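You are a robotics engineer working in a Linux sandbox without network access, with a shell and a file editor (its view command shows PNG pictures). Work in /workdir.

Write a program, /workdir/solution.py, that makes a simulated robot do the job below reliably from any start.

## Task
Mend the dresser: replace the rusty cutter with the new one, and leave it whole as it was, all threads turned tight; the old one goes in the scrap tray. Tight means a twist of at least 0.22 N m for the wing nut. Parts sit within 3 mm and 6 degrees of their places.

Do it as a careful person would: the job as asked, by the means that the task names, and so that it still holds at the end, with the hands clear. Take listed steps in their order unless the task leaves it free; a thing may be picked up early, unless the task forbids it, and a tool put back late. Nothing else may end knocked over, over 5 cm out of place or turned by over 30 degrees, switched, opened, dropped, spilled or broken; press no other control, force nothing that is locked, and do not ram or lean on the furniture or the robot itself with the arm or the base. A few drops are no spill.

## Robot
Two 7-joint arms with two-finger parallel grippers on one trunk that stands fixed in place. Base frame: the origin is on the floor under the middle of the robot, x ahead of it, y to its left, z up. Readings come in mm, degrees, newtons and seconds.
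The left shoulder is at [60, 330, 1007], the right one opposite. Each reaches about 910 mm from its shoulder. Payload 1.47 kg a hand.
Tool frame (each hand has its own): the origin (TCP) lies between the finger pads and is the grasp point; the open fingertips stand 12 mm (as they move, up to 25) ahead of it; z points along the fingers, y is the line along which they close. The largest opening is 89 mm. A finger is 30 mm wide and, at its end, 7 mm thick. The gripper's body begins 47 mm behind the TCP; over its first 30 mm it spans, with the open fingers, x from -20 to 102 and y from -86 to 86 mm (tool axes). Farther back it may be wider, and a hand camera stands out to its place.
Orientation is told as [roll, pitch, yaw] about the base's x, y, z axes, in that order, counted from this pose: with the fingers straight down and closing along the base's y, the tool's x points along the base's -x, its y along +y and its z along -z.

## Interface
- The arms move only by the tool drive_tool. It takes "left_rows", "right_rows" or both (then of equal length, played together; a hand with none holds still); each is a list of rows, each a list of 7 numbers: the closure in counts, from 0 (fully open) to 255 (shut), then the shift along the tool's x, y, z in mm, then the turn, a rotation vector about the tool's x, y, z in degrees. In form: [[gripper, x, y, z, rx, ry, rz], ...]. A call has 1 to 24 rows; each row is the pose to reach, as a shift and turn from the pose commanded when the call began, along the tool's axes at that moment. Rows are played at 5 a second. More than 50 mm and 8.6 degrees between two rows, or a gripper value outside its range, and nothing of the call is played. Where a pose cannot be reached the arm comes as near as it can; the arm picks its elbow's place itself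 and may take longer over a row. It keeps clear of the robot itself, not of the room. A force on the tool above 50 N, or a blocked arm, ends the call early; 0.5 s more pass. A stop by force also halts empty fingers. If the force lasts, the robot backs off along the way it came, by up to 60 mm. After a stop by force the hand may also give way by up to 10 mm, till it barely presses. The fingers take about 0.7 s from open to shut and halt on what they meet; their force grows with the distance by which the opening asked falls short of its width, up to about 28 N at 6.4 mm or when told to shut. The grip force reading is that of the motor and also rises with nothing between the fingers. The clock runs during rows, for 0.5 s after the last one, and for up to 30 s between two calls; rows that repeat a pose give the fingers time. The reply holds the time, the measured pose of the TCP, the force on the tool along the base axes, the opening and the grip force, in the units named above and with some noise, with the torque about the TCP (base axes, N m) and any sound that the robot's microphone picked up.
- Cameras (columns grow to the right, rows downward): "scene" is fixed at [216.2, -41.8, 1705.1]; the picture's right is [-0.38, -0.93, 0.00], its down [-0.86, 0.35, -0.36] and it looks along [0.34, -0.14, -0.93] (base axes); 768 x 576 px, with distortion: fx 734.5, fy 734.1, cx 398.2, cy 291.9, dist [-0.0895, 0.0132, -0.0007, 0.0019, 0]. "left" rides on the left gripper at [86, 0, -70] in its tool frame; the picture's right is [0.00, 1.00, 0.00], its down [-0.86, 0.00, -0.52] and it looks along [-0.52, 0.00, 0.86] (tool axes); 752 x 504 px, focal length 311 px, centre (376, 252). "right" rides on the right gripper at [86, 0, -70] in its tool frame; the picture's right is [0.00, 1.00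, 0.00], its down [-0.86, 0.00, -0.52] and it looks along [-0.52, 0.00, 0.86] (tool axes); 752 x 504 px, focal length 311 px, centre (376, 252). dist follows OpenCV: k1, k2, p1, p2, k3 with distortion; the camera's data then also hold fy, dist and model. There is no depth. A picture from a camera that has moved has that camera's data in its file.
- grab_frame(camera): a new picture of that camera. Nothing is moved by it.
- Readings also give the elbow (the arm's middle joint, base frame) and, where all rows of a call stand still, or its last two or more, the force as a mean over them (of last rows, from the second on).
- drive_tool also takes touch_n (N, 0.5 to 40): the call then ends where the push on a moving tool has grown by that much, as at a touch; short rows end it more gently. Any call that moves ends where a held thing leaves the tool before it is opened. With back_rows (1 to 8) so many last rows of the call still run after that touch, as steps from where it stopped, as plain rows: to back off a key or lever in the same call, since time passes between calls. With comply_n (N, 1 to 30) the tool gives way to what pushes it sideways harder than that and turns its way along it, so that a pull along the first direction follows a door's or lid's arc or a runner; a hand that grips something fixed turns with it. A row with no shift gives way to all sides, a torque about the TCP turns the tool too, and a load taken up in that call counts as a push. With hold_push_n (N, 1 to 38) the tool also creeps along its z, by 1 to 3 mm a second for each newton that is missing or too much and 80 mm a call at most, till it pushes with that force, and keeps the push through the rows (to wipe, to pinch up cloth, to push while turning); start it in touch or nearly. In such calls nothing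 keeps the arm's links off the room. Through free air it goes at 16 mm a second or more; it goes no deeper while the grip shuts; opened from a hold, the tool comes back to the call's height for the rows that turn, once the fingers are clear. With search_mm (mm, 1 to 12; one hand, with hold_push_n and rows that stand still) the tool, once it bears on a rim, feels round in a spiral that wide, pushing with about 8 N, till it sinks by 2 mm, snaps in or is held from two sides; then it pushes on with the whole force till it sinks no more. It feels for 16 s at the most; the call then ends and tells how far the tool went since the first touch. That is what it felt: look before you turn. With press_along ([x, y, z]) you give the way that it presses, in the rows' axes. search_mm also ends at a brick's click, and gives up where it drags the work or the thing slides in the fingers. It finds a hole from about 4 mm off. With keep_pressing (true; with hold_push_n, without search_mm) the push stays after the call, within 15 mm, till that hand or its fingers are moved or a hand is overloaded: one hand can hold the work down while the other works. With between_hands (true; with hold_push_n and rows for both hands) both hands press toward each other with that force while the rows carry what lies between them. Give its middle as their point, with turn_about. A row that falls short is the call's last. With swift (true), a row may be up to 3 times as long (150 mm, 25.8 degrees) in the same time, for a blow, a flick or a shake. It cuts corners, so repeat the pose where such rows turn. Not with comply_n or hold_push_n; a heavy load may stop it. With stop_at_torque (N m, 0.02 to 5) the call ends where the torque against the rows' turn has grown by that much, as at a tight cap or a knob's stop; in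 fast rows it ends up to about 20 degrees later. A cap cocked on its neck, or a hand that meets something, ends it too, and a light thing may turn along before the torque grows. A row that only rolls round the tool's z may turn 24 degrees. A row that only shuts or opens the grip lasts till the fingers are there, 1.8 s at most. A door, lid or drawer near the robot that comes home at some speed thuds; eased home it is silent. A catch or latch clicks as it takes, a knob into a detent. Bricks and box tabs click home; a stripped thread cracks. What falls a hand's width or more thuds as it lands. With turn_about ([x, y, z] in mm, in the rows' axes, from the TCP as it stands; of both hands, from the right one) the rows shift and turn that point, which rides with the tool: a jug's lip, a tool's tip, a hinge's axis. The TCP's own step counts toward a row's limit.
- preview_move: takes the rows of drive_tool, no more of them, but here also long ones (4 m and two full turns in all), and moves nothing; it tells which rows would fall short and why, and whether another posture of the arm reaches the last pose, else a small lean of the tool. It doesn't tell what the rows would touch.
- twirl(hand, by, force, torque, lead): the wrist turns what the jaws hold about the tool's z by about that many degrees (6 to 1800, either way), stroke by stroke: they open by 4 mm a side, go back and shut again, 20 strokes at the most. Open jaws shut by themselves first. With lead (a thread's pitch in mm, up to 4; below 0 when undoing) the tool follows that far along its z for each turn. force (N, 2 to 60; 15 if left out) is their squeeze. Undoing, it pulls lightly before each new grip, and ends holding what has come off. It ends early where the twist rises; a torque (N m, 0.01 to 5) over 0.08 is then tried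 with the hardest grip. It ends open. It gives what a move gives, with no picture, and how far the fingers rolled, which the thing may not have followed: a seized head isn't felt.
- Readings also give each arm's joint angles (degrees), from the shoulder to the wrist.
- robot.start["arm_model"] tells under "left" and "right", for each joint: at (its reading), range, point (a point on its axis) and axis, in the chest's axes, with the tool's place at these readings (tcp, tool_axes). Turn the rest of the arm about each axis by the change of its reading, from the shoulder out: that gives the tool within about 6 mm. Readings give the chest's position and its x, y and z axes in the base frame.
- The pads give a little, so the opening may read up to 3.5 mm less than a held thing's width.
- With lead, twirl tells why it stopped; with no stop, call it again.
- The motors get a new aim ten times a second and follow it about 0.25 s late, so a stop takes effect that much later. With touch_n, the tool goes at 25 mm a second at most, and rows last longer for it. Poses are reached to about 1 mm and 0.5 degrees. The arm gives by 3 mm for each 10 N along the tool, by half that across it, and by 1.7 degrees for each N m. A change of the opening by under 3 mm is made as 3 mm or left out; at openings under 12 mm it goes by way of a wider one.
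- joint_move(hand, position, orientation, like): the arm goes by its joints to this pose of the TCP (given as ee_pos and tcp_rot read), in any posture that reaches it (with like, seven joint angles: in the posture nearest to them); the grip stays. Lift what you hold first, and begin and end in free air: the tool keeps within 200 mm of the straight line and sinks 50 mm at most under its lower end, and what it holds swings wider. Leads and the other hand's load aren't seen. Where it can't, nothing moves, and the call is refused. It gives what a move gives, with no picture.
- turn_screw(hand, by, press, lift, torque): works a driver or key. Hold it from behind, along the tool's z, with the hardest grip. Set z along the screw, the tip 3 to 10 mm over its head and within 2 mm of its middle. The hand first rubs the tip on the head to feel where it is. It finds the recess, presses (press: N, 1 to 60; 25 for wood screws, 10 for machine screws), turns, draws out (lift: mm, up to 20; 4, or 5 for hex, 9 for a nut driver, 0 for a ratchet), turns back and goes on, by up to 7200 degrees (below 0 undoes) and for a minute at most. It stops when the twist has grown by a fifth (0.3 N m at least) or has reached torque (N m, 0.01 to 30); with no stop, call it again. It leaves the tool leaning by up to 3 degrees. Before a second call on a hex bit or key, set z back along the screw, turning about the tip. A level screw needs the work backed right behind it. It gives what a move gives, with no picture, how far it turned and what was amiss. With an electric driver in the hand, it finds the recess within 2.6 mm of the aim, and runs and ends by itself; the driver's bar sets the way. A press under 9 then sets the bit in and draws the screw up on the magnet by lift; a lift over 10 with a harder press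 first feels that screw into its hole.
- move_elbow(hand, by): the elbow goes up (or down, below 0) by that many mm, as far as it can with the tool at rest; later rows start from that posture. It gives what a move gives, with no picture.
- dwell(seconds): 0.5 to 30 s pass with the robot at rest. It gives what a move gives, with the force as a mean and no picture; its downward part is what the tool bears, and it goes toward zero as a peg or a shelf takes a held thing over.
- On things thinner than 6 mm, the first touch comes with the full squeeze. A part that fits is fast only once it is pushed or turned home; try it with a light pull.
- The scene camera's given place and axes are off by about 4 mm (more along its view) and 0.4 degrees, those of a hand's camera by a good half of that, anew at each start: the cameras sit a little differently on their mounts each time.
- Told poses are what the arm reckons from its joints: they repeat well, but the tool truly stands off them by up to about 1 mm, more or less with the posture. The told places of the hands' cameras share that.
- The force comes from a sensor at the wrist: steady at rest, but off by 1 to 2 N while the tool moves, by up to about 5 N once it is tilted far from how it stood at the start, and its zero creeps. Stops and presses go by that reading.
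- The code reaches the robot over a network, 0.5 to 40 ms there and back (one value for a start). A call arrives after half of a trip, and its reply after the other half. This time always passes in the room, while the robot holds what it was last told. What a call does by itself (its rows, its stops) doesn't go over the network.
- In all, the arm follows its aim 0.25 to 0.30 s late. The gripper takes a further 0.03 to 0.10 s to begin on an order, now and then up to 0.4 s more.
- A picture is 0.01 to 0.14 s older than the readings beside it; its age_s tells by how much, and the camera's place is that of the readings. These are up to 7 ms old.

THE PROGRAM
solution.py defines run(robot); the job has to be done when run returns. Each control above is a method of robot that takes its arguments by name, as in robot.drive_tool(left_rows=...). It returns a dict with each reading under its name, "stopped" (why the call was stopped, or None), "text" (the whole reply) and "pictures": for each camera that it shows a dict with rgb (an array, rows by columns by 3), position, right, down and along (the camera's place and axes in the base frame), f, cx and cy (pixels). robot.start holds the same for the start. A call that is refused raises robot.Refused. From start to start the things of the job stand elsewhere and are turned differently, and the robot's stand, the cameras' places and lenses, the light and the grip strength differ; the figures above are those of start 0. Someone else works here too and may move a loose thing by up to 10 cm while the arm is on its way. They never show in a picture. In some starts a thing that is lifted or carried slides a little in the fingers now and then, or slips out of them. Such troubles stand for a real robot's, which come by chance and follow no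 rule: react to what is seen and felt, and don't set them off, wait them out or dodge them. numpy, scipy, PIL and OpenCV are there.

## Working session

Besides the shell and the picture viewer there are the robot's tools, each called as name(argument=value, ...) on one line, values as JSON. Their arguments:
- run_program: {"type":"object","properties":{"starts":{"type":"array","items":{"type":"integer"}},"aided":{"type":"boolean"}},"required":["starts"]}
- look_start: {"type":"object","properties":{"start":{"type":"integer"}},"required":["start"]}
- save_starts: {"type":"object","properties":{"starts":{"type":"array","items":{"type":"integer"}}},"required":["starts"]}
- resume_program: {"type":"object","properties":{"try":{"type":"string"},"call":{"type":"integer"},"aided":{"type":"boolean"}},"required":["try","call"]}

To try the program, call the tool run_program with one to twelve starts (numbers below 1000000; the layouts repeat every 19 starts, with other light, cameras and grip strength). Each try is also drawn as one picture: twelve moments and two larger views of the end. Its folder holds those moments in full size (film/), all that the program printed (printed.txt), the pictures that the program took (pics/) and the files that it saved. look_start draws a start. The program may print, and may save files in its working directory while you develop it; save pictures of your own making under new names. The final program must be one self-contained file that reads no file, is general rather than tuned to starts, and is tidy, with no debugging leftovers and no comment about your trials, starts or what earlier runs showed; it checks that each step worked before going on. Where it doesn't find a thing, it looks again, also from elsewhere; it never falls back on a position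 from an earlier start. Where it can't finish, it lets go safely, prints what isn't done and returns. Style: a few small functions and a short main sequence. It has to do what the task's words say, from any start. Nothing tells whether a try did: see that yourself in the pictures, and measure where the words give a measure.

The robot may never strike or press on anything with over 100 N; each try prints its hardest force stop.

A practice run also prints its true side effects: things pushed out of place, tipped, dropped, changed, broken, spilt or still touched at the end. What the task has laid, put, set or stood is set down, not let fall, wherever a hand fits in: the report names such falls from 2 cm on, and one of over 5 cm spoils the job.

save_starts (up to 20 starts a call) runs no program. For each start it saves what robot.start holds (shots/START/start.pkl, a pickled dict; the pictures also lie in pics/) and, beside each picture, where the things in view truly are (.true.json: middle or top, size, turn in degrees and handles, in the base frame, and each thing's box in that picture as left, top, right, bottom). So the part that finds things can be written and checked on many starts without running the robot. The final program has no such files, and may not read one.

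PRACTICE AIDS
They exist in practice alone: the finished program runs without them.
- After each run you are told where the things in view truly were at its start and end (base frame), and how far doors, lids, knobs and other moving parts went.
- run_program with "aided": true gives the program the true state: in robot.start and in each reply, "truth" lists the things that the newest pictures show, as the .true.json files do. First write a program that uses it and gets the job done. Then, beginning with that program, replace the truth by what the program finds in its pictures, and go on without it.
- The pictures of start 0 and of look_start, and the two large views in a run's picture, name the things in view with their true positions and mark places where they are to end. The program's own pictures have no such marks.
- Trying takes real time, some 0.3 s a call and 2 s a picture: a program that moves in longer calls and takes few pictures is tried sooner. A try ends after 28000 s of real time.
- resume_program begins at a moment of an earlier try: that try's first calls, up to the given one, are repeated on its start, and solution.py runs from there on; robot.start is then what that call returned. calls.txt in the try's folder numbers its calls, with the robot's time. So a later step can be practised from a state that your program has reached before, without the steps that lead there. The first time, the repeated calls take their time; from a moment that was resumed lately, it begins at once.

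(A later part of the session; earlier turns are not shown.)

View /tmp/m0.png

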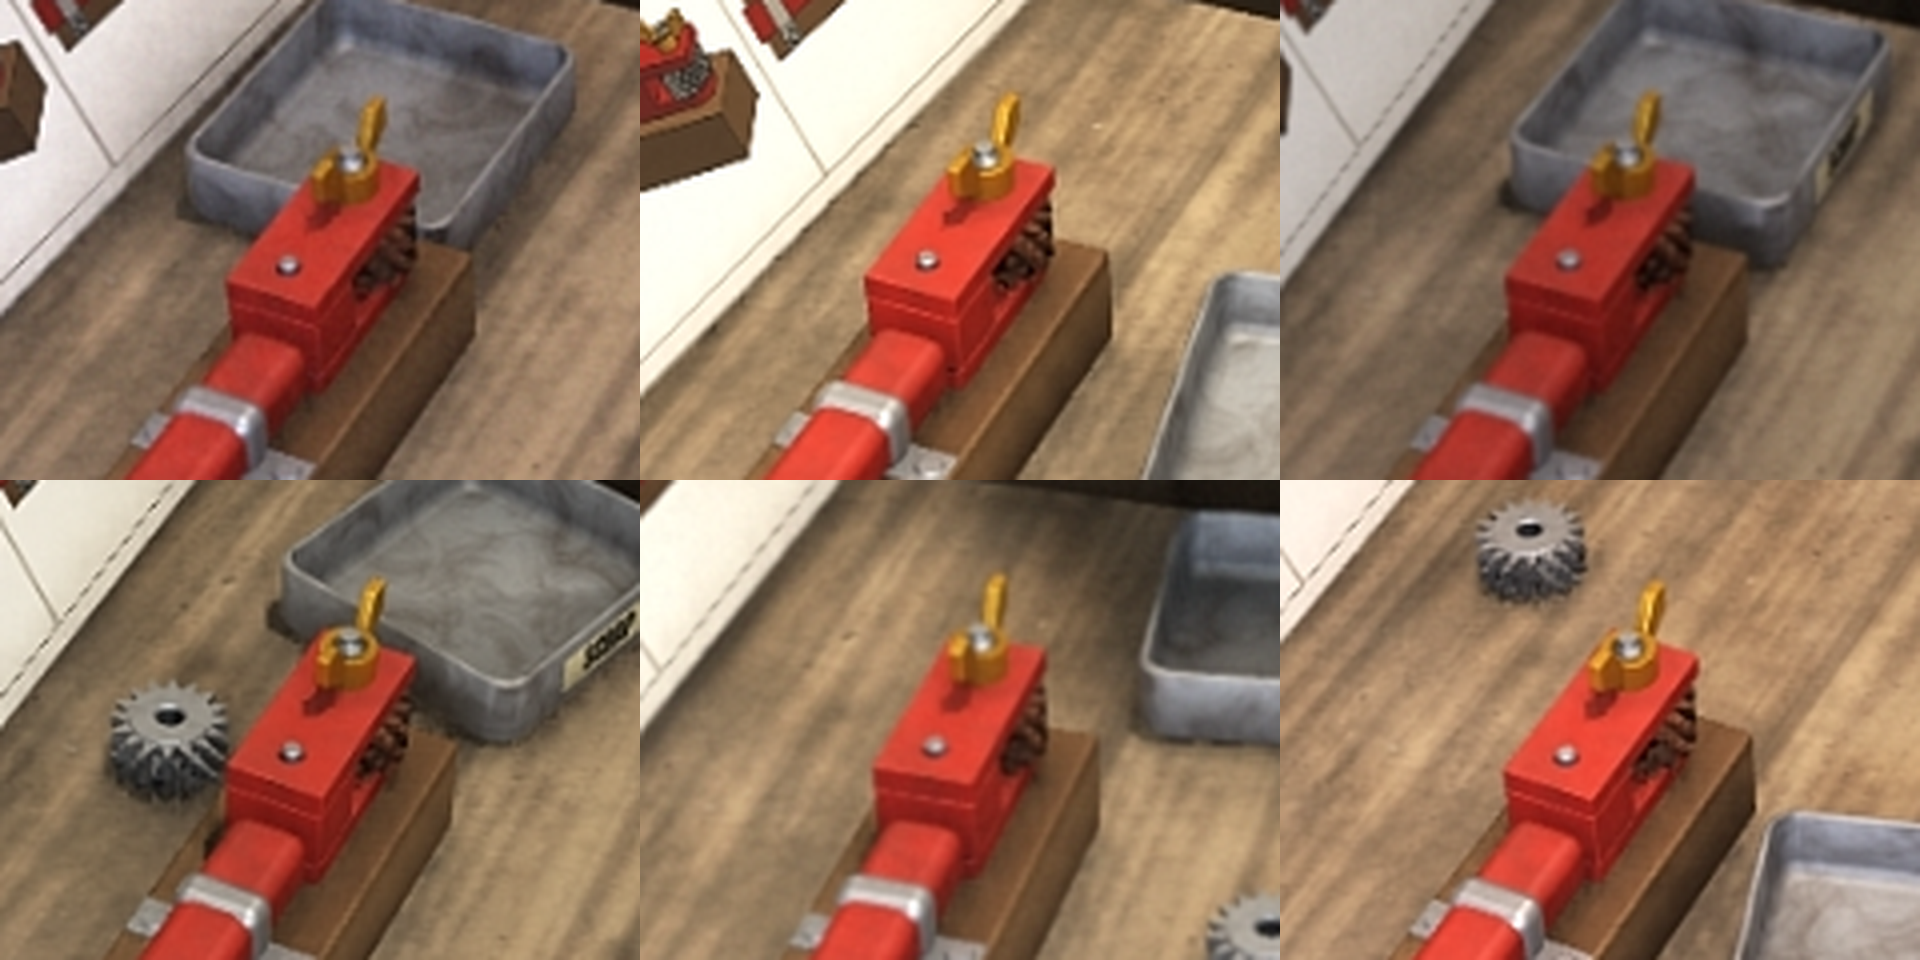

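look_start(start=13)

```text
time: 0.0
left_ee_pos: [383.5, 80.7, 1122.0]
left_tcp_rot: [0.0, 0.0, 0.0]
left_wrist_force: [0.0, 0.0, 0.0]
left_moment: [0.0, 0.0, 0.0]
left_opening: 88.8
left_finger_force: 0.0
left_joint angles: [35.9, -12.6, 1.5, 104.8, 0.3, 87.9, -142.6]
left_elbow: [48.9, 335.8, 1304.0]
right_ee_pos: [470.8, -319.2, 1037.9]
right_tcp_rot: [0.0, 0.0, 0.0]
right_wrist_force: [0.0, 0.0, 0.0]
right_moment: [0.0, 0.0, 0.0]
right_opening: 88.8
right_finger_force: 0.0
right_joint angles: [-56.4, -21.8, 49.3, 118.5, 16.8, 76.6, 166.8]
right_elbow: [51.0, -244.0, 1292.0]
chest position: [-0.2, 0.0, 1006.9]
chest axes: [[1.0, -0.0002, 0.0], [0.0002, 1.0, 0.0], [0.0, 0.0, 1.0]]
pictures: runs/002_start13/pics/000_scene.png, runs/002_start13/pics/000_right.png, runs/002_start13/pics/000_left.png
```

```bash
mkdir -p /workdir/dev; cd /workdir/dev; cat > base.py <<'EOF'
import numpy as np, cv2, pickle
from scipy.spatial.transform import Rotation as Rot
R0 = np.diag([-1., 1., -1.])
def rpy(r): return Rot.from_euler('xyz', r, degrees=True).as_matrix() @ R0
def down(yaw, pitch=0.):
    return Rot.from_euler('z', yaw, degrees=True).as_matrix() @ Rot.from_euler('y', pitch, degrees=True).as_matrix() @ R0
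class Arm:
    def __init__(s, robot, hand):
        s.robot, s.hand, s.r = robot, hand, robot.start
        s.grip = 0
        s.n = 0
    @property
    def p(s): return np.array(s.r[s.hand+'_ee_pos'], float)
    @property
    def R(s): return rpy(s.r[s.hand+'_tcp_rot'])
    def log(s, tag=''):
        h=s.hand; r=s.r
        print(f"{tag:12s} t={r['time']:.1f} p={r[h+'_ee_pos']} rot={r[h+'_tcp_rot']} F={r[h+'_wrist_force']} M={r[h+'_moment']} o={r[h+'_opening']} g={r[h+'_finger_force']} j7={r[h+'_joint angles'][6]} stop={r['stopped']}", [k+'='+str(v) for k,v in r.items() if 'sound' in k or 'heard' in k])
    def rows(s, rows, **kw):
        s.r = s.robot.drive_tool(**{s.hand+'_rows': [[float(v) for v in r] for r in rows]}, **kw)
        return s.r
    def move(s, p=None, R=None, step=40., turn=8., **kw):
        while True:
            d = np.zeros(3) if p is None else s.R.T @ (np.array(p, float) - s.p)
            w = np.zeros(3) if R is None else Rot.from_matrix(s.R.T @ R).as_rotvec(degrees=True)
            n = int(max(1, np.ceil(np.linalg.norm(d)/step), np.ceil(np.linalg.norm(w)/turn)))
            rows = [[s.grip, *(d*k/n), *(w*k/n)] for k in range(1, min(n, 24)+1)]
            s.rows(rows, **kw)
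            if n <= 24 or s.r['stopped']: return s.r
    def roll(s, deg, dz=0., turn=22., **kw):
        n = int(np.ceil(abs(deg)/turn))
        return s.rows([[s.grip,0,0,dz*k/n,0,0,-deg*k/n] for k in range(1,n+1)], **kw)
    def jaws(s, g, n=2):
        s.grip = g
        return s.rows([[g,0,0,0,0,0,0]]*n)
    def snap(s, name, cam=None):
        r = s.robot.grab_frame(camera=cam or s.hand)
        pic = r['pictures'][cam or s.hand]
        d = dict(pic); d['p']=s.p; d['R']=s.R; d['opening']=s.r[s.hand+'_opening']; d['truth']=r.get('truth')
        pickle.dump(d, open(f'{name}.pkl','wb'))
        return d
def truth(robot):
    T={}
    for t in robot.start['truth']:
        if 'centre' in t: T[t['name']]=t
    return T
EOF
cat > e1.py <<'EOF'
def run(robot):
    T=truth(robot); print(robot.start['truth'])
    L=Arm(robot,'left'); A=Arm(robot,'right')
    L.move([350,330,1100]); L.log('left'); print(L.r['text']); print(L.r.keys(), L.r['pictures'].keys())
    A.r=L.r
    S=np.array(T['wing nut']['centre'])
    A.move([480,-200,1000]); A.log(); A.snap('a0')
    A.move([S[0],S[1],930]); A.log(); A.snap('a1')
    A.move([S[0],S[1],875]); A.log(); A.snap('a2')
    for k in range(3):
        A.roll(90); A.log(); A.snap(f'a{3+k}')
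    A.move([S[0],S[1],930]); A.roll(-180); A.log()
    A.move([470,-60,820]); A.log()
    for g in [0,64,128,160,192,224,255]:
        A.jaws(g); A.log(f'g{g}'); A.snap(f'g{g}')
        A.move([470,-60,790]);
        A.move([470,-60,765],touch_n=3,step=1.5); A.log('touch'); 
        if g==0: print(A.r['text'])
        A.r=robot.dwell(seconds=0.5); A.log('dwell')
        A.move([470,-60,800])
EOF
cat base.py e1.py > ../solution.py
```

```text
(no output)
```

run_program(starts=[0], aided=true)

```text
start 0: the program ran to its end; ended at 60 s after 58 calls; force stops 0; side effects: none; picture: runs/003_start0/film.png
truly, at the start (base frame, mm): new cutter middle [466.0, -275.0, 770.0], turned 118.0 degrees; side plate middle [610.0, -130.0, 828.0], turned -90.0 degrees; wing nut middle [610.0, -148.0, 842.0], turned -90.0 degrees; rusty cutter middle [610.0, -148.0, 814.0], turned -90.0 degrees; scrap tray top [582.0, -278.0, 764.0], turned 124.0 degrees; scrap tray middle [582.0, -278.0, 774.0], turned 124.0 degrees
truly, at the end (base frame, mm): new cutter middle [466.0, -275.0, 770.0], turned 118.0 degrees; side plate middle [610.0, -130.0, 828.0], turned -90.0 degrees; wing nut middle [610.0, -148.0, 842.0], turned -90.0 degrees; rusty cutter middle [610.0, -148.0, 814.0], turned -90.0 degrees; scrap tray top [582.0, -278.0, 764.0], turned 124.0 degrees; scrap tray middle [582.0, -278.0, 774.0], turned 124.0 degrees; leaflet middle [795.0, -134.0, 893.0], turned -94.0 degrees; microfibre cloth middle [621.0, 279.0, 763.0], its own corners [[447.0, 440.0, 763.0], [462.0, 116.0, 764.0], [785.0, 125.0, 763.0], [770.0, 448.0, 765.0]], 100% lying open
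 lies on the row's line, as far along as the tool got []
dwell        t=36.8 p=[470.3, -60.3, 783.8] rot=[0.0, -0.3, 90.0] F=[0.0, 0.1, 0.4] M=[-0.01, 0.01, 0.01] o=44.1 g=0.0 j7=90.3 stop=None []
g160         t=38.8 p=[470.0, -59.7, 800.4] rot=[0.0, -0.4, 89.9] F=[0.1, -0.1, -0.1] M=[0.02, 0.02, 0.0] o=32.8 g=0.0 j7=91.5 stop=None []
touch        t=41.2 p=[469.9, -60.0, 784.9] rot=[0.0, -0.3, 89.9] F=[-0.2, -0.1, 0.6] M=[0.02, -0.02, 0.01] o=32.8 g=0.1 j7=90.2 stop=stopped in row 5 (right hand): the force on the tool changed by as much as was asked; the commanded pose now lies on the row's line, as far along as the tool got []
dwell        t=42.2 p=[469.9, -60.0, 785.0] rot=[0.0, -0.3, 89.9] F=[-0.1, -0.1, 0.4] M=[0.01, -0.02, 0.0] o=32.8 g=0.1 j7=90.2 stop=None []
g192         t=44.2 p=[469.7, -60.1, 800.0] rot=[0.0, -0.4, 89.9] F=[-0.1, -0.1, 0.1] M=[0.02, 0.0, 0.0] o=22.1 g=0.1 j7=91.2 stop=None []
touch        t=46.7 p=[470.1, -60.2, 785.4] rot=[0.0, -0.3, 89.9] F=[0.1, 0.2, 0.5] M=[0.0, 0.02, 0.01] o=22.1 g=0.0 j7=90.0 stop=stopped in row 5 (right hand): the force on the tool changed by as much as was asked; the commanded pose now lies on the row's line, as far along as the tool got []
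dwell        t=47.7 p=[470.1, -60.3, 785.4] rot=[0.0, -0.3, 89.9] F=[0.2, 0.0, 0.2] M=[-0.01, 0.03, 0.01] o=22.1 g=0.0 j7=90.0 stop=None []
g224         t=49.7 p=[470.4, -60.0, 799.6] rot=[0.0, -0.4, 89.9] F=[-0.1, -0.1, 0.1] M=[0.01, -0.02, 0.0] o=10.7 g=0.0 j7=91.0 stop=None []
touch        t=52.2 p=[469.6, -59.5, 785.1] rot=[0.0, -0.3, 89.9] F=[0.0, 0.0, 0.3] M=[0.02, -0.01, 0.01] o=10.7 g=0.0 j7=90.0 stop=stopped in row 6 (right hand): the force on the tool changed by as much as was asked; the commanded pose now lies on the row's line, as far along as the tool got []
dwell        t=53.2 p=[469.6, -59.6, 785.2] rot=[0.0, -0.4, 89.9] F=[0.1, 0.0, 0.2] M=[0.0, 0.02, 0.01] o=10.7 g=0.0 j7=89.9 stop=None []
g255         t=55.2 p=[470.2, -60.4, 799.7] rot=[0.0, -0.4, 89.9] F=[0.1, -0.1, 0.0] M=[0.0, 0.01, 0.0] o=0.0 g=22.6 j7=90.8 stop=None []
touch        t=57.8 p=[470.4, -60.2, 784.5] rot=[0.0, -0.4, 89.9] F=[0.0, 0.0, 0.3] M=[0.02, 0.02, 0.0] o=0.0 g=22.9 j7=89.6 stop=stopped in row 6 (right hand): the force on the tool changed by as much as was asked; the commanded pose now lies on the row's line, as far along as the tool got []
dwell        t=58.8 p=[470.3, -60.1, 784.5] rot=[0.0, -0.4, 89.9] F=[0.1, -0.1, 0.0] M=[0.01, 0.03, 0.01] o=0.0 g=22.5 j7=89.6 stop=None []
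```

```bash
cd /workdir/runs/003_start0; ls . pics | head -70; cut -c1-260 printed.txt | head -75; head -20 calls.txt
```

```text
.:
a0.pkl
a1.pkl
a2.pkl
a3.pkl
a4.pkl
a5.pkl
calls.txt
film
film.png
g0.pkl
g128.pkl
g160.pkl
g192.pkl
g224.pkl
g255.pkl
g64.pkl
pics
printed.txt
solution.py

pics:
000_left.json
000_left.png
000_right.json
000_right.png
000_scene.json
000_scene.png
004_right.json
004_right.png
006_right.json
006_right.png
008_right.json
008_right.png
010_right.json
010_right.png
013_right.json
013_right.png
015_right.json
015_right.png
021_right.json
021_right.png
028_right.json
028_right.png
035_right.json
035_right.png
042_right.json
042_right.png
049_right.json
049_right.png
056_right.json
056_right.png
063_right.json
063_right.png
[{'name': 'new cutter', 'centre': [466.0, -275.0, 770.0], 'size': [38.0, 38.0, 20.0], 'yaw': 118.0, 'tilt': 0, 'foot_top_z': [760.0, 780.0]}, {'name': 'side plate', 'centre': [610.0, -130.0, 828.0], 'size': [68.0, 30.0, 8.0], 'yaw': -90.0, 'tilt': 0, 'foot_top
left         t=3.2 p=[350.1, 330.0, 1099.9] rot=[0.1, 0.0, 0.0] F=[-0.1, -0.4, 0.6] M=[0.06, -0.03, 0.01] o=88.8 g=0.0 j7=-168.2 stop=None []
time: 3.2
left_ee_pos: [350.1, 330.0, 1099.9]
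left_tcp_rot: [0.1, 0.0, 0.0]
left_wrist_force: [-0.1, -0.4, 0.6]
left_moment: [0.06, -0.03, 0.01]
left_opening: 88.8
left_finger_force: 0.0
left_joint angles: [24.8, -38.1, -16.3, 126.7, -10.0, 90.3, -168.2]
left_elbow: [-62.0, 403.1, 1269.0]
right_ee_pos: [374.5, -380.1, 1070.0]
right_tcp_rot: [0.2, -0.1, 0.1]
right_wrist_force: [0.2, 0.0, 0.0]
right_moment: [-0.01, 0.03, -0.01]
right_opening: 88.8
right_finger_force: 0.1
right_joint angles: [-58.8, -40.6, 34.2, 127.7, 21.7, 87.9, 147.6]
right_elbow: [2.9, -179.9, 1258.0]
left joints allow a turn about the tool's z of: [80.0, -360.0]
chest position: [-0.1, -0.0, 1007.1]
chest axes: [[1.0, 0.0, 0.0], [0.0, 1.0, 0.0], [0.0, 0.0, 1.0]]
dict_keys(['stopped', 'text', 'time', 'left_ee_pos', 'left_tcp_rot', 'left_wrist_force', 'left_moment', 'left_opening', 'left_finger_force', 'left_joint angles', 'left_elbow', 'right_ee_pos', 'right_tcp_rot', 'right_wrist_force', 'right_moment', 'right_opening
             t=5.0 p=[480.0, -199.7, 999.2] rot=[0.1, 0.2, 0.0] F=[-0.3, 0.0, -0.2] M=[-0.01, -0.06, 0.0] o=88.8 g=0.1 j7=167.3 stop=None []
             t=6.6 p=[610.5, -147.5, 930.1] rot=[0.2, 0.1, 0.1] F=[0.1, -0.3, -0.1] M=[0.05, 0.01, 0.0] o=88.8 g=0.0 j7=169.7 stop=None []
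             t=7.7 p=[610.5, -148.8, 876.2] rot=[0.2, 0.0, 0.0] F=[0.4, 0.0, 0.0] M=[0.0, 0.05, 0.0] o=88.8 g=0.0 j7=167.4 stop=None []
             t=9.4 p=[610.4, -148.9, 876.6] rot=[0.2, -0.1, 90.4] F=[-0.3, -0.4, -0.3] M=[0.05, -0.05, 0.02] o=88.8 g=0.0 j7=83.7 stop=None []
             t=11.1 p=[610.2, -148.8, 876.2] rot=[-0.1, -0.2, -179.5] F=[-0.3, -0.1, -0.4] M=[0.01, -0.04, 0.0] o=88.8 g=0.0 j7=1.0 stop=None []
             t=12.9 p=[610.1, -149.3, 876.4] rot=[-0.1, 0.1, -89.8] F=[0.1, 0.0, 0.0] M=[0.0, 0.01, 0.0] o=88.8 g=0.0 j7=-83.5 stop=None []
             t=16.6 p=[610.1, -147.2, 929.9] rot=[0.0, -0.4, 89.9] F=[0.2, -0.1, -0.3] M=[0.02, 0.04, 0.01] o=88.8 g=0.0 j7=85.4 stop=None []
             t=18.4 p=[469.1, -61.0, 819.5] rot=[0.0, -0.3, 89.9] F=[-0.1, 0.1, 0.0] M=[-0.01, 0.0, 0.0] o=88.8 g=0.0 j7=93.3 stop=None []
g0           t=19.4 p=[469.5, -61.0, 819.8] rot=[0.0, -0.4, 89.9] F=[0.1, -0.1, 0.0] M=[0.01, 0.01, 0.0] o=88.8 g=0.0 j7=93.3 stop=None []
touch        t=23.7 p=[469.8, -60.2, 772.4] rot=[0.0, -0.3, 89.9] F=[0.0, 0.0, 0.5] M=[0.01, 0.02, 0.01] o=88.8 g=0.2 j7=90.0 stop=stopped in row 14 (right hand): the force on the tool changed by as much as was asked; the commanded pose now lies on the row's l
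time: 23.7
left_ee_pos: [349.9, 329.7, 1099.8]
left_tcp_rot: [0.1, 0.0, 0.0]
left_wrist_force: [-0.4, 0.1, 0.5]
left_moment: [-0.02, -0.07, 0.01]
left_opening: 88.8
left_finger_force: 0.1
left_joint angles: [24.8, -38.1, -16.2, 126.7, -10.0, 90.3, -168.1]
left_elbow: [-62.0, 402.9, 1268.9]
right_ee_pos: [469.8, -60.2, 772.4]
right_tcp_rot: [0.0, -0.3, 89.9]
right_wrist_force: [0.0, 0.0, 0.5]
right_moment: [0.01, 0.02, 0.01]
right_opening: 88.8
right_finger_force: 0.2
right_joint angles: [-90.7, -40.2, 121.2, 120.6, 49.0, 47.4, 90.0]
right_elbow: [107.1, -121.0, 1213.1]
right joints allow a turn about the tool's z of: [90.0, -290.0]
chest position: [-0.1, -0.0, 1007.1]
chest axes: [[1.0, 0.0, 0.0], [0.0, 1.0, 0.0], [0.0, 0.0, 1.0]]
stopped in row 14 (right hand): the force on the tool changed by as much as was asked; the commanded pose now lies on the row's line, as far along as the tool got
dwell        t=24.7 p=[469.8, -60.2, 772.4] rot=[0.0, -0.3, 89.9] F=[0.1, -0.2, 0.1] M=[0.01, 0.02, 0.01] o=88.8 g=0.0 j7=90.0 stop=None []
g64          t=26.9 p=[470.1, -60.4, 800.2] rot=[0.0, -0.4, 89.9] F=[0.2, -0.1, -0.1] M=[0.01, 0.03, 0.01] o=66.8 g=0.0 j7=91.9 stop=None []
touch        t=30.1 p=[470.5, -59.6, 779.7] rot=[0.0, -0.3, 89.9] F=[0.2, -0.1, 0.6] M=[0.03, 0.05, 0.01] o=66.8 g=0.1 j7=90.3 stop=stopped in row 9 (right hand): the force on the tool changed by as much as was asked; the commanded pose now lies on the row's l
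dwell        t=31.2 p=[470.4, -59.6, 779.7] rot=[0.0, -0.4, 89.9] F=[0.2, 0.0, 0.5] M=[0.02, 0.03, 0.01] o=66.8 g=0.2 j7=90.3 stop=None []
g128         t=33.1 p=[469.5, -59.9, 799.9] rot=[-0.1, -0.4, 89.9] F=[0.1, 0.0, -0.1] M=[0.01, 0.01, 0.01] o=44.1 g=0.1 j7=91.7 stop=None []
touch        t=35.8 p=[470.3, -60.2, 783.8] rot=[0.0, -0.3, 90.0] F=[-0.1, -0.1, 0.6] M=[0.01, 0.01, 0.01] o=44.1 g=0.1 j7=90.3 stop=stopped in row 6 (right hand): the force on the tool changed by as much as was asked; the commanded pose now lies on the row's 
dwell        t=36.8 p=[470.3, -60.3, 783.8] rot=[0.0, -0.3, 90.0] F=[0.0, 0.1, 0.4] M=[-0.01, 0.01, 0.01] o=44.1 g=0.0 j7=90.3 stop=None []
g160         t=38.8 p=[470.0, -59.7, 800.4] rot=[0.0, -0.4, 89.9] F=[0.1, -0.1, -0.1] M=[0.02, 0.02, 0.0] o=32.8 g=0.0 j7=91.5 stop=None []
touch        t=41.2 p=[469.9, -60.0, 784.9] rot=[0.0, -0.3, 89.9] F=[-0.2, -0.1, 0.6] M=[0.02, -0.02, 0.01] o=32.8 g=0.1 j7=90.2 stop=stopped in row 5 (right hand): the force on the tool changed by as much as was asked; the commanded pose now lies on the row's
dwell        t=42.2 p=[469.9, -60.0, 785.0] rot=[0.0, -0.3, 89.9] F=[-0.1, -0.1, 0.4] M=[0.01, -0.02, 0.0] o=32.8 g=0.1 j7=90.2 stop=None []
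g192         t=44.2 p=[469.7, -60.1, 800.0] rot=[0.0, -0.4, 89.9] F=[-0.1, -0.1, 0.1] M=[0.02, 0.0, 0.0] o=22.1 g=0.1 j7=91.2 stop=None []
touch        t=46.7 p=[470.1, -60.2, 785.4] rot=[0.0, -0.3, 89.9] F=[0.1, 0.2, 0.5] M=[0.0, 0.02, 0.01] o=22.1 g=0.0 j7=90.0 stop=stopped in row 5 (right hand): the force on the tool changed by as much as was asked; the commanded pose now lies on the row's lin
dwell        t=47.7 p=[470.1, -60.3, 785.4] rot=[0.0, -0.3, 89.9] F=[0.2, 0.0, 0.2] M=[-0.01, 0.03, 0.01] o=22.1 g=0.0 j7=90.0 stop=None []
g224         t=49.7 p=[470.4, -60.0, 799.6] rot=[0.0, -0.4, 89.9] F=[-0.1, -0.1, 0.1] M=[0.01, -0.02, 0.0] o=10.7 g=0.0 j7=91.0 stop=None []
touch        t=52.2 p=[469.6, -59.5, 785.1] rot=[0.0, -0.3, 89.9] F=[0.0, 0.0, 0.3] M=[0.02, -0.01, 0.01] o=10.7 g=0.0 j7=90.0 stop=stopped in row 6 (right hand): the force on the tool changed by as much as was asked; the commanded pose now lies on the row's l
dwell        t=53.2 p=[469.6, -59.6, 785.2] rot=[0.0, -0.4, 89.9] F=[0.1, 0.0, 0.2] M=[0.0, 0.02, 0.01] o=10.7 g=0.0 j7=89.9 stop=None []
g255         t=55.2 p=[470.2, -60.4, 799.7] rot=[0.0, -0.4, 89.9] F=[0.1, -0.1, 0.0] M=[0.0, 0.01, 0.0] o=0.0 g=22.6 j7=90.8 stop=None []
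touch        t=57.8 p=[470.4, -60.2, 784.5] rot=[0.0, -0.4, 89.9] F=[0.0, 0.0, 0.3] M=[0.02, 0.02, 0.0] o=0.0 g=22.9 j7=89.6 stop=stopped in row 6 (right hand): the force on the tool changed by as much as was asked; the commanded pose now lies on the row's lin
dwell        t=58.8 p=[470.3, -60.1, 784.5] rot=[0.0, -0.4, 89.9] F=[0.1, -0.1, 0.0] M=[0.01, 0.03, 0.01] o=0.0 g=22.5 j7=89.6 stop=None []
1 3.2 s drive_tool
2 5.0 s drive_tool
3 5.0 s grab_frame
4 6.6 s drive_tool
5 6.7 s grab_frame
6 7.7 s drive_tool
7 7.7 s grab_frame
8 9.4 s drive_tool
9 9.4 s grab_frame
10 11.1 s drive_tool
11 11.1 s grab_frame
12 12.9 s drive_tool
13 12.9 s grab_frame
14 14.1 s drive_tool
15 16.6 s drive_tool
16 18.4 s drive_tool
17 19.4 s drive_tool
18 19.4 s grab_frame
19 20.2 s drive_tool
20 23.7 s drive_tool
```

```bash
cd /workdir/dev; cat > show.py <<'EOF'
import sys,pickle,numpy as np,cv2
def load(f):
    if f.endswith('.pkl'): return pickle.load(open(f,'rb'))['rgb']
    return cv2.imread(f)[:,:,::-1]
def mosaic(ims,cols,out='/tmp/v.png'):
    h=max(i.shape[0] for i in ims); w=max(i.shape[1] for i in ims)
    rows=(len(ims)+cols-1)//cols
    M=np.zeros((rows*h,cols*w,3),np.uint8)
    for k,i in enumerate(ims):
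        if i.ndim==2: i=np.dstack([i]*3)
        M[(k//cols)*h:(k//cols)*h+i.shape[0],(k%cols)*w:(k%cols)*w+i.shape[1]]=i
    cv2.imwrite(out,M[:,:,::-1])
if __name__=='__main__':
    cols=int(sys.argv[1]); sc=float(sys.argv[2]); crop=eval(sys.argv[3])
    ims=[]
    for f in sys.argv[4:]:
        im=load(f)
        if crop: im=im[crop[1]:crop[3],crop[0]:crop[2]]
        im=cv2.resize(np.ascontiguousarray(im),None,fx=sc,fy=sc,interpolation=cv2.INTER_CUBIC if sc>1 else cv2.INTER_AREA)
        cv2.putText(im,f.split('/')[-1],(4,14),0,0.5,(0,255,0),1)
        ims.append(im)
    mosaic(ims,cols)
EOF
R=../runs/003_start0; python3 show.py 3 0.85 None $R/a0.pkl $R/a1.pkl $R/a2.pkl $R/a3.pkl $R/a5.pkl $R/g224.pkl
```

```text
(no output)
```

View /tmp/v.png

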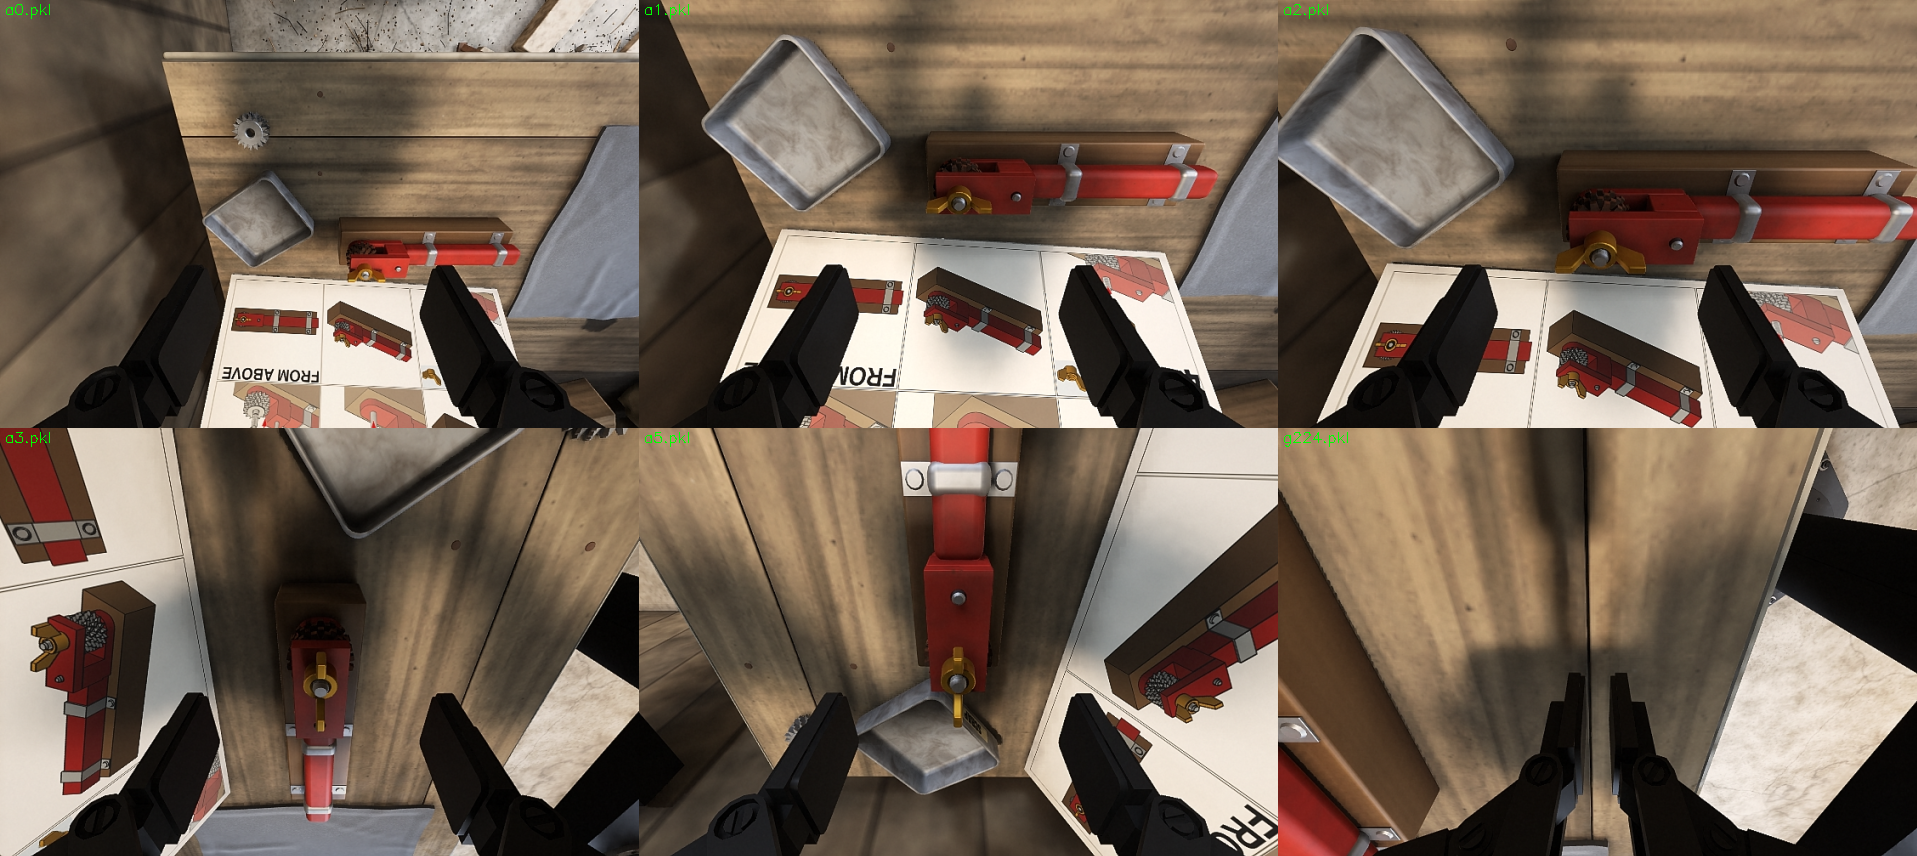

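```bash
cd /workdir/dev; R=../runs/003_start0; python3 show.py 2 4 "(290,170,500,370)" $R/a2.pkl $R/a3.pkl $R/a4.pkl $R/a5.pkl
```

```text
(no output)
```

View /tmp/v.png

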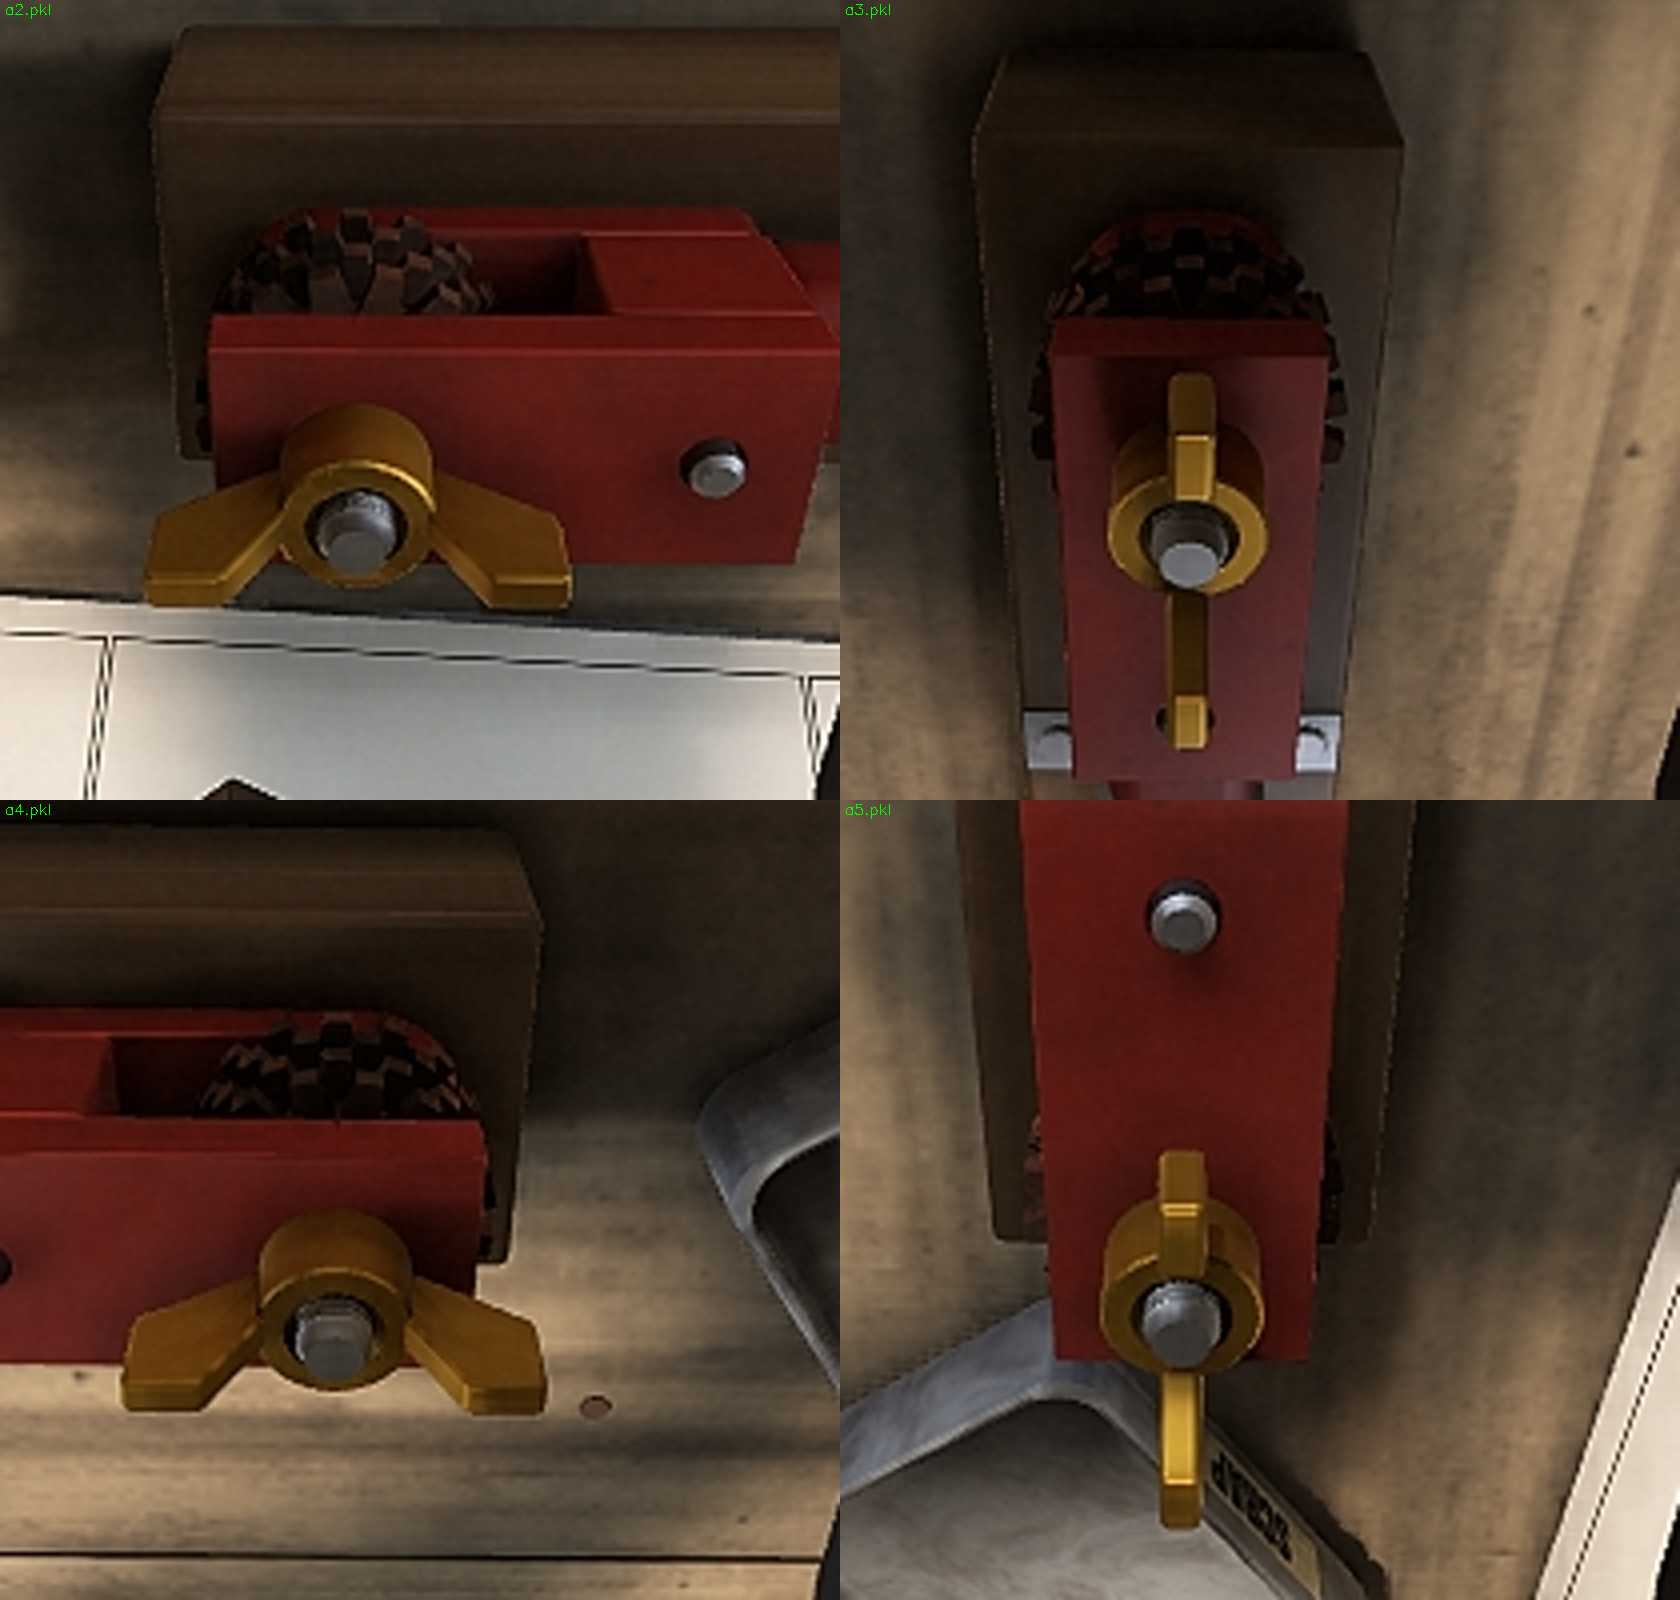

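```bash
cd /workdir/dev; grep dict_keys ../runs/003_start0/printed.txt; python3 - <<'EOF'
s=open('base.py').read()
s=s.replace('''stop={r['stopped']}", [k+'='+str(v) for k,v in r.items() if 'sound' in k or 'heard' in k])''','''stop={(r['stopped'] or '')[:70]}", *[k+'='+str(v) for k,v in r.items() if not k.startswith(('left','right','chest','text','time','stopped','pictures','truth','arm_model'))])''')
s+='''
def show_truth(tr, names):
    for t in tr or []:
        if t['name'] in names and 'centre' in t: print('      TRUE', t['name'], t['centre'], t.get('yaw'), t.get('tilt'), t.get('foot_top_z'))
'''
open('base.py','w').write(s)
EOF
cat > e2.py <<'EOF'
def run(robot):
    T=truth(robot)
    L=Arm(robot,'left'); A=Arm(robot,'right')
    L.move([350,330,1100]); A.r=L.r
    S=np.array(T['wing nut']['centre'])
    A.move([S[0],S[1],930]); A.roll(90)
    A.grip=100
    A.move([S[0],S[1],859.5],down(90)); A.move([S[0],S[1],859.5],down(90)); A.log()
    for k in range(14):
        A.jaws(255); A.log('shut')
        if k==0:
            A.snap('h0')
            for j in range(6):
                A.roll(10); A.log('roll')
            A.roll(120,dz=-0.5)
        else:
            A.roll(180,dz=-0.6)
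        A.log('rolled')
        A.rows([[255,0,0,-2,0,0,0]]*3); A.log('pull')
        d=A.snap(f'n{k}'); show_truth(d['truth'],['wing nut'])
        if A.r['right_wrist_force'][2]>-1.5 and k>3: break
        A.rows([[255,0,0,2,0,0,0]])
        A.jaws(100); A.roll(-180); A.log('back')
    A.rows([[255,0,0,-30,0,0,0]]); A.log('up'); d=A.snap('up'); show_truth(d['truth'],['wing nut'])
EOF
cat base.py e2.py > ../solution.py
```

```text
dict_keys(['stopped', 'text', 'time', 'left_ee_pos', 'left_tcp_rot', 'left_wrist_force', 'left_moment', 'left_opening', 'left_finger_force', 'left_joint angles', 'left_elbow', 'right_ee_pos', 'right_tcp_rot', 'right_wrist_force', 'right_moment', 'right_opening', 'right_finger_force', 'right_joint angles', 'right_elbow', "left joints allow a turn about the tool's z of", 'chest position', 'chest axes', 'truth', 'pictures']) dict_keys([])
```

run_program(starts=[0], aided=true)

```text
start 0: the program ran to its end; ended at 124 s after 95 calls; force stops 0; side effects: wd nut is still touched; picture: runs/004_start0/film.png
truly, at the start (base frame, mm): new cutter middle [466.0, -275.0, 770.0], turned 118.0 degrees; side plate middle [610.0, -130.0, 828.0], turned -90.0 degrees; wing nut middle [610.0, -148.0, 842.0], turned -90.0 degrees; rusty cutter middle [610.0, -148.0, 814.0], turned -90.0 degrees; scrap tray top [582.0, -278.0, 764.0], turned 124.0 degrees; scrap tray middle [582.0, -278.0, 774.0], turned 124.0 degrees
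truly, at the end (base frame, mm): new cutter middle [466.0, -275.0, 770.0], turned 118.0 degrees; side plate middle [610.0, -130.0, 828.0], turned -90.0 degrees; wing nut middle [611.0, -150.0, 883.0], turned -84.0 degrees; rusty cutter middle [610.0, -148.0, 814.0], turned -90.0 degrees; scrap tray top [582.0, -278.0, 764.0], turned 124.0 degrees; leaflet middle [795.0, -134.0, 893.0], turned -94.0 degrees; scrap tray middle [582.0, -278.0, 774.0], turned 124.0 degrees; microfibre cloth middle [621.0, 279.0, 763.0], its own corners [[447.0, 440.0, 763.0], [462.0, 116.0, 764.0], [785.0, 125.0, 763.0], [770.0, 448.0, 765.0]], 100% lying open
=[610.0, -148.5, 864.4] rot=[-0.1, -0.2, 90.1] F=[-0.5, 0.0, 0.1] M=[-0.01, 0.06, 0.02] o=16.8 g=28.1 j7=81.9 stop=
rolled       t=93.1 p=[609.7, -146.8, 864.9] rot=[0.0, 0.3, -89.6] F=[-1.0, 2.3, 0.8] M=[0.01, 0.0, -0.04] o=16.8 g=28.1 j7=-83.6 stop=
pull         t=94.2 p=[609.6, -146.9, 864.9] rot=[0.1, 0.3, -89.6] F=[1.3, 2.9, -2.6] M=[0.06, -0.09, 0.0] o=16.8 g=28.0 j7=-83.7 stop=
      TRUE wing nut [610.0, -148.0, 848.0] 91.0 0 [838.0, 859.0]
back         t=98.8 p=[610.4, -148.5, 865.1] rot=[-0.2, -0.2, 89.7] F=[0.2, -0.2, -0.1] M=[0.02, 0.04, 0.02] o=54.0 g=0.0 j7=82.2 stop=
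shut         t=100.2 p=[609.8, -148.2, 865.1] rot=[0.0, -0.2, 90.0] F=[-2.5, 0.0, -0.3] M=[0.0, 0.06, -0.01] o=16.8 g=28.2 j7=81.9 stop=
rolled       t=102.6 p=[610.0, -147.0, 865.7] rot=[0.1, 0.1, -89.6] F=[-1.0, 2.4, 0.0] M=[0.01, 0.0, -0.02] o=16.8 g=27.7 j7=-84.0 stop=
pull         t=103.8 p=[609.9, -147.0, 865.7] rot=[0.1, 0.2, -89.5] F=[1.1, 2.8, -3.2] M=[0.03, -0.07, 0.0] o=16.8 g=28.2 j7=-84.1 stop=
      TRUE wing nut [610.0, -148.0, 849.0] -88.0 0 [838.0, 859.0]
back         t=108.6 p=[610.8, -148.4, 866.2] rot=[-0.3, -0.2, 90.0] F=[0.1, 0.3, -0.1] M=[-0.04, 0.01, 0.01] o=54.0 g=0.1 j7=82.0 stop=
shut         t=110.0 p=[610.0, -148.5, 866.1] rot=[-0.1, -0.2, 90.0] F=[-2.1, -1.4, 0.3] M=[0.01, 0.02, 0.03] o=16.8 g=27.9 j7=81.9 stop=
rolled       t=112.3 p=[609.8, -146.7, 866.5] rot=[0.0, 0.3, -89.5] F=[-1.3, 2.4, 1.0] M=[-0.01, -0.01, -0.04] o=16.8 g=28.1 j7=-83.7 stop=
pull         t=113.5 p=[609.8, -146.7, 866.5] rot=[0.0, 0.3, -89.5] F=[0.8, 2.7, -2.8] M=[0.05, -0.08, -0.01] o=16.8 g=28.2 j7=-83.7 stop=
      TRUE wing nut [610.0, -148.0, 849.0] 92.0 0 [839.0, 860.0]
back         t=118.1 p=[610.7, -148.5, 866.3] rot=[-0.1, -0.1, 89.7] F=[0.4, 0.0, -0.1] M=[0.0, 0.06, 0.0] o=54.0 g=0.1 j7=82.1 stop=
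shut         t=119.5 p=[610.0, -148.6, 866.0] rot=[0.0, -0.1, 89.9] F=[-2.2, -0.1, 0.3] M=[-0.02, 0.09, 0.02] o=16.8 g=28.2 j7=81.9 stop=
rolled       t=121.9 p=[609.9, -147.3, 866.7] rot=[0.0, 0.3, -89.8] F=[-0.6, 2.6, 0.3] M=[0.03, 0.06, 0.01] o=16.8 g=27.3 j7=-83.6 stop=
pull         t=123.1 p=[610.1, -147.3, 868.1] rot=[0.0, 0.3, -89.7] F=[-0.1, 2.6, -0.7] M=[0.03, 0.05, 0.01] o=16.8 g=27.6 j7=-83.7 stop=
      TRUE wing nut [610.0, -149.0, 851.0] -88.0 0 [841.0, 862.0]
up           t=123.9 p=[610.3, -148.6, 898.5] rot=[0.1, 0.2, -89.9] F=[0.0, -0.5, 0.2] M=[0.08, 0.0, 0.01] o=16.8 g=28.2 j7=-82.8 stop=
      TRUE wing nut [611.0, -150.0, 882.0] -84.0 0 [872.0, 893.0]
```

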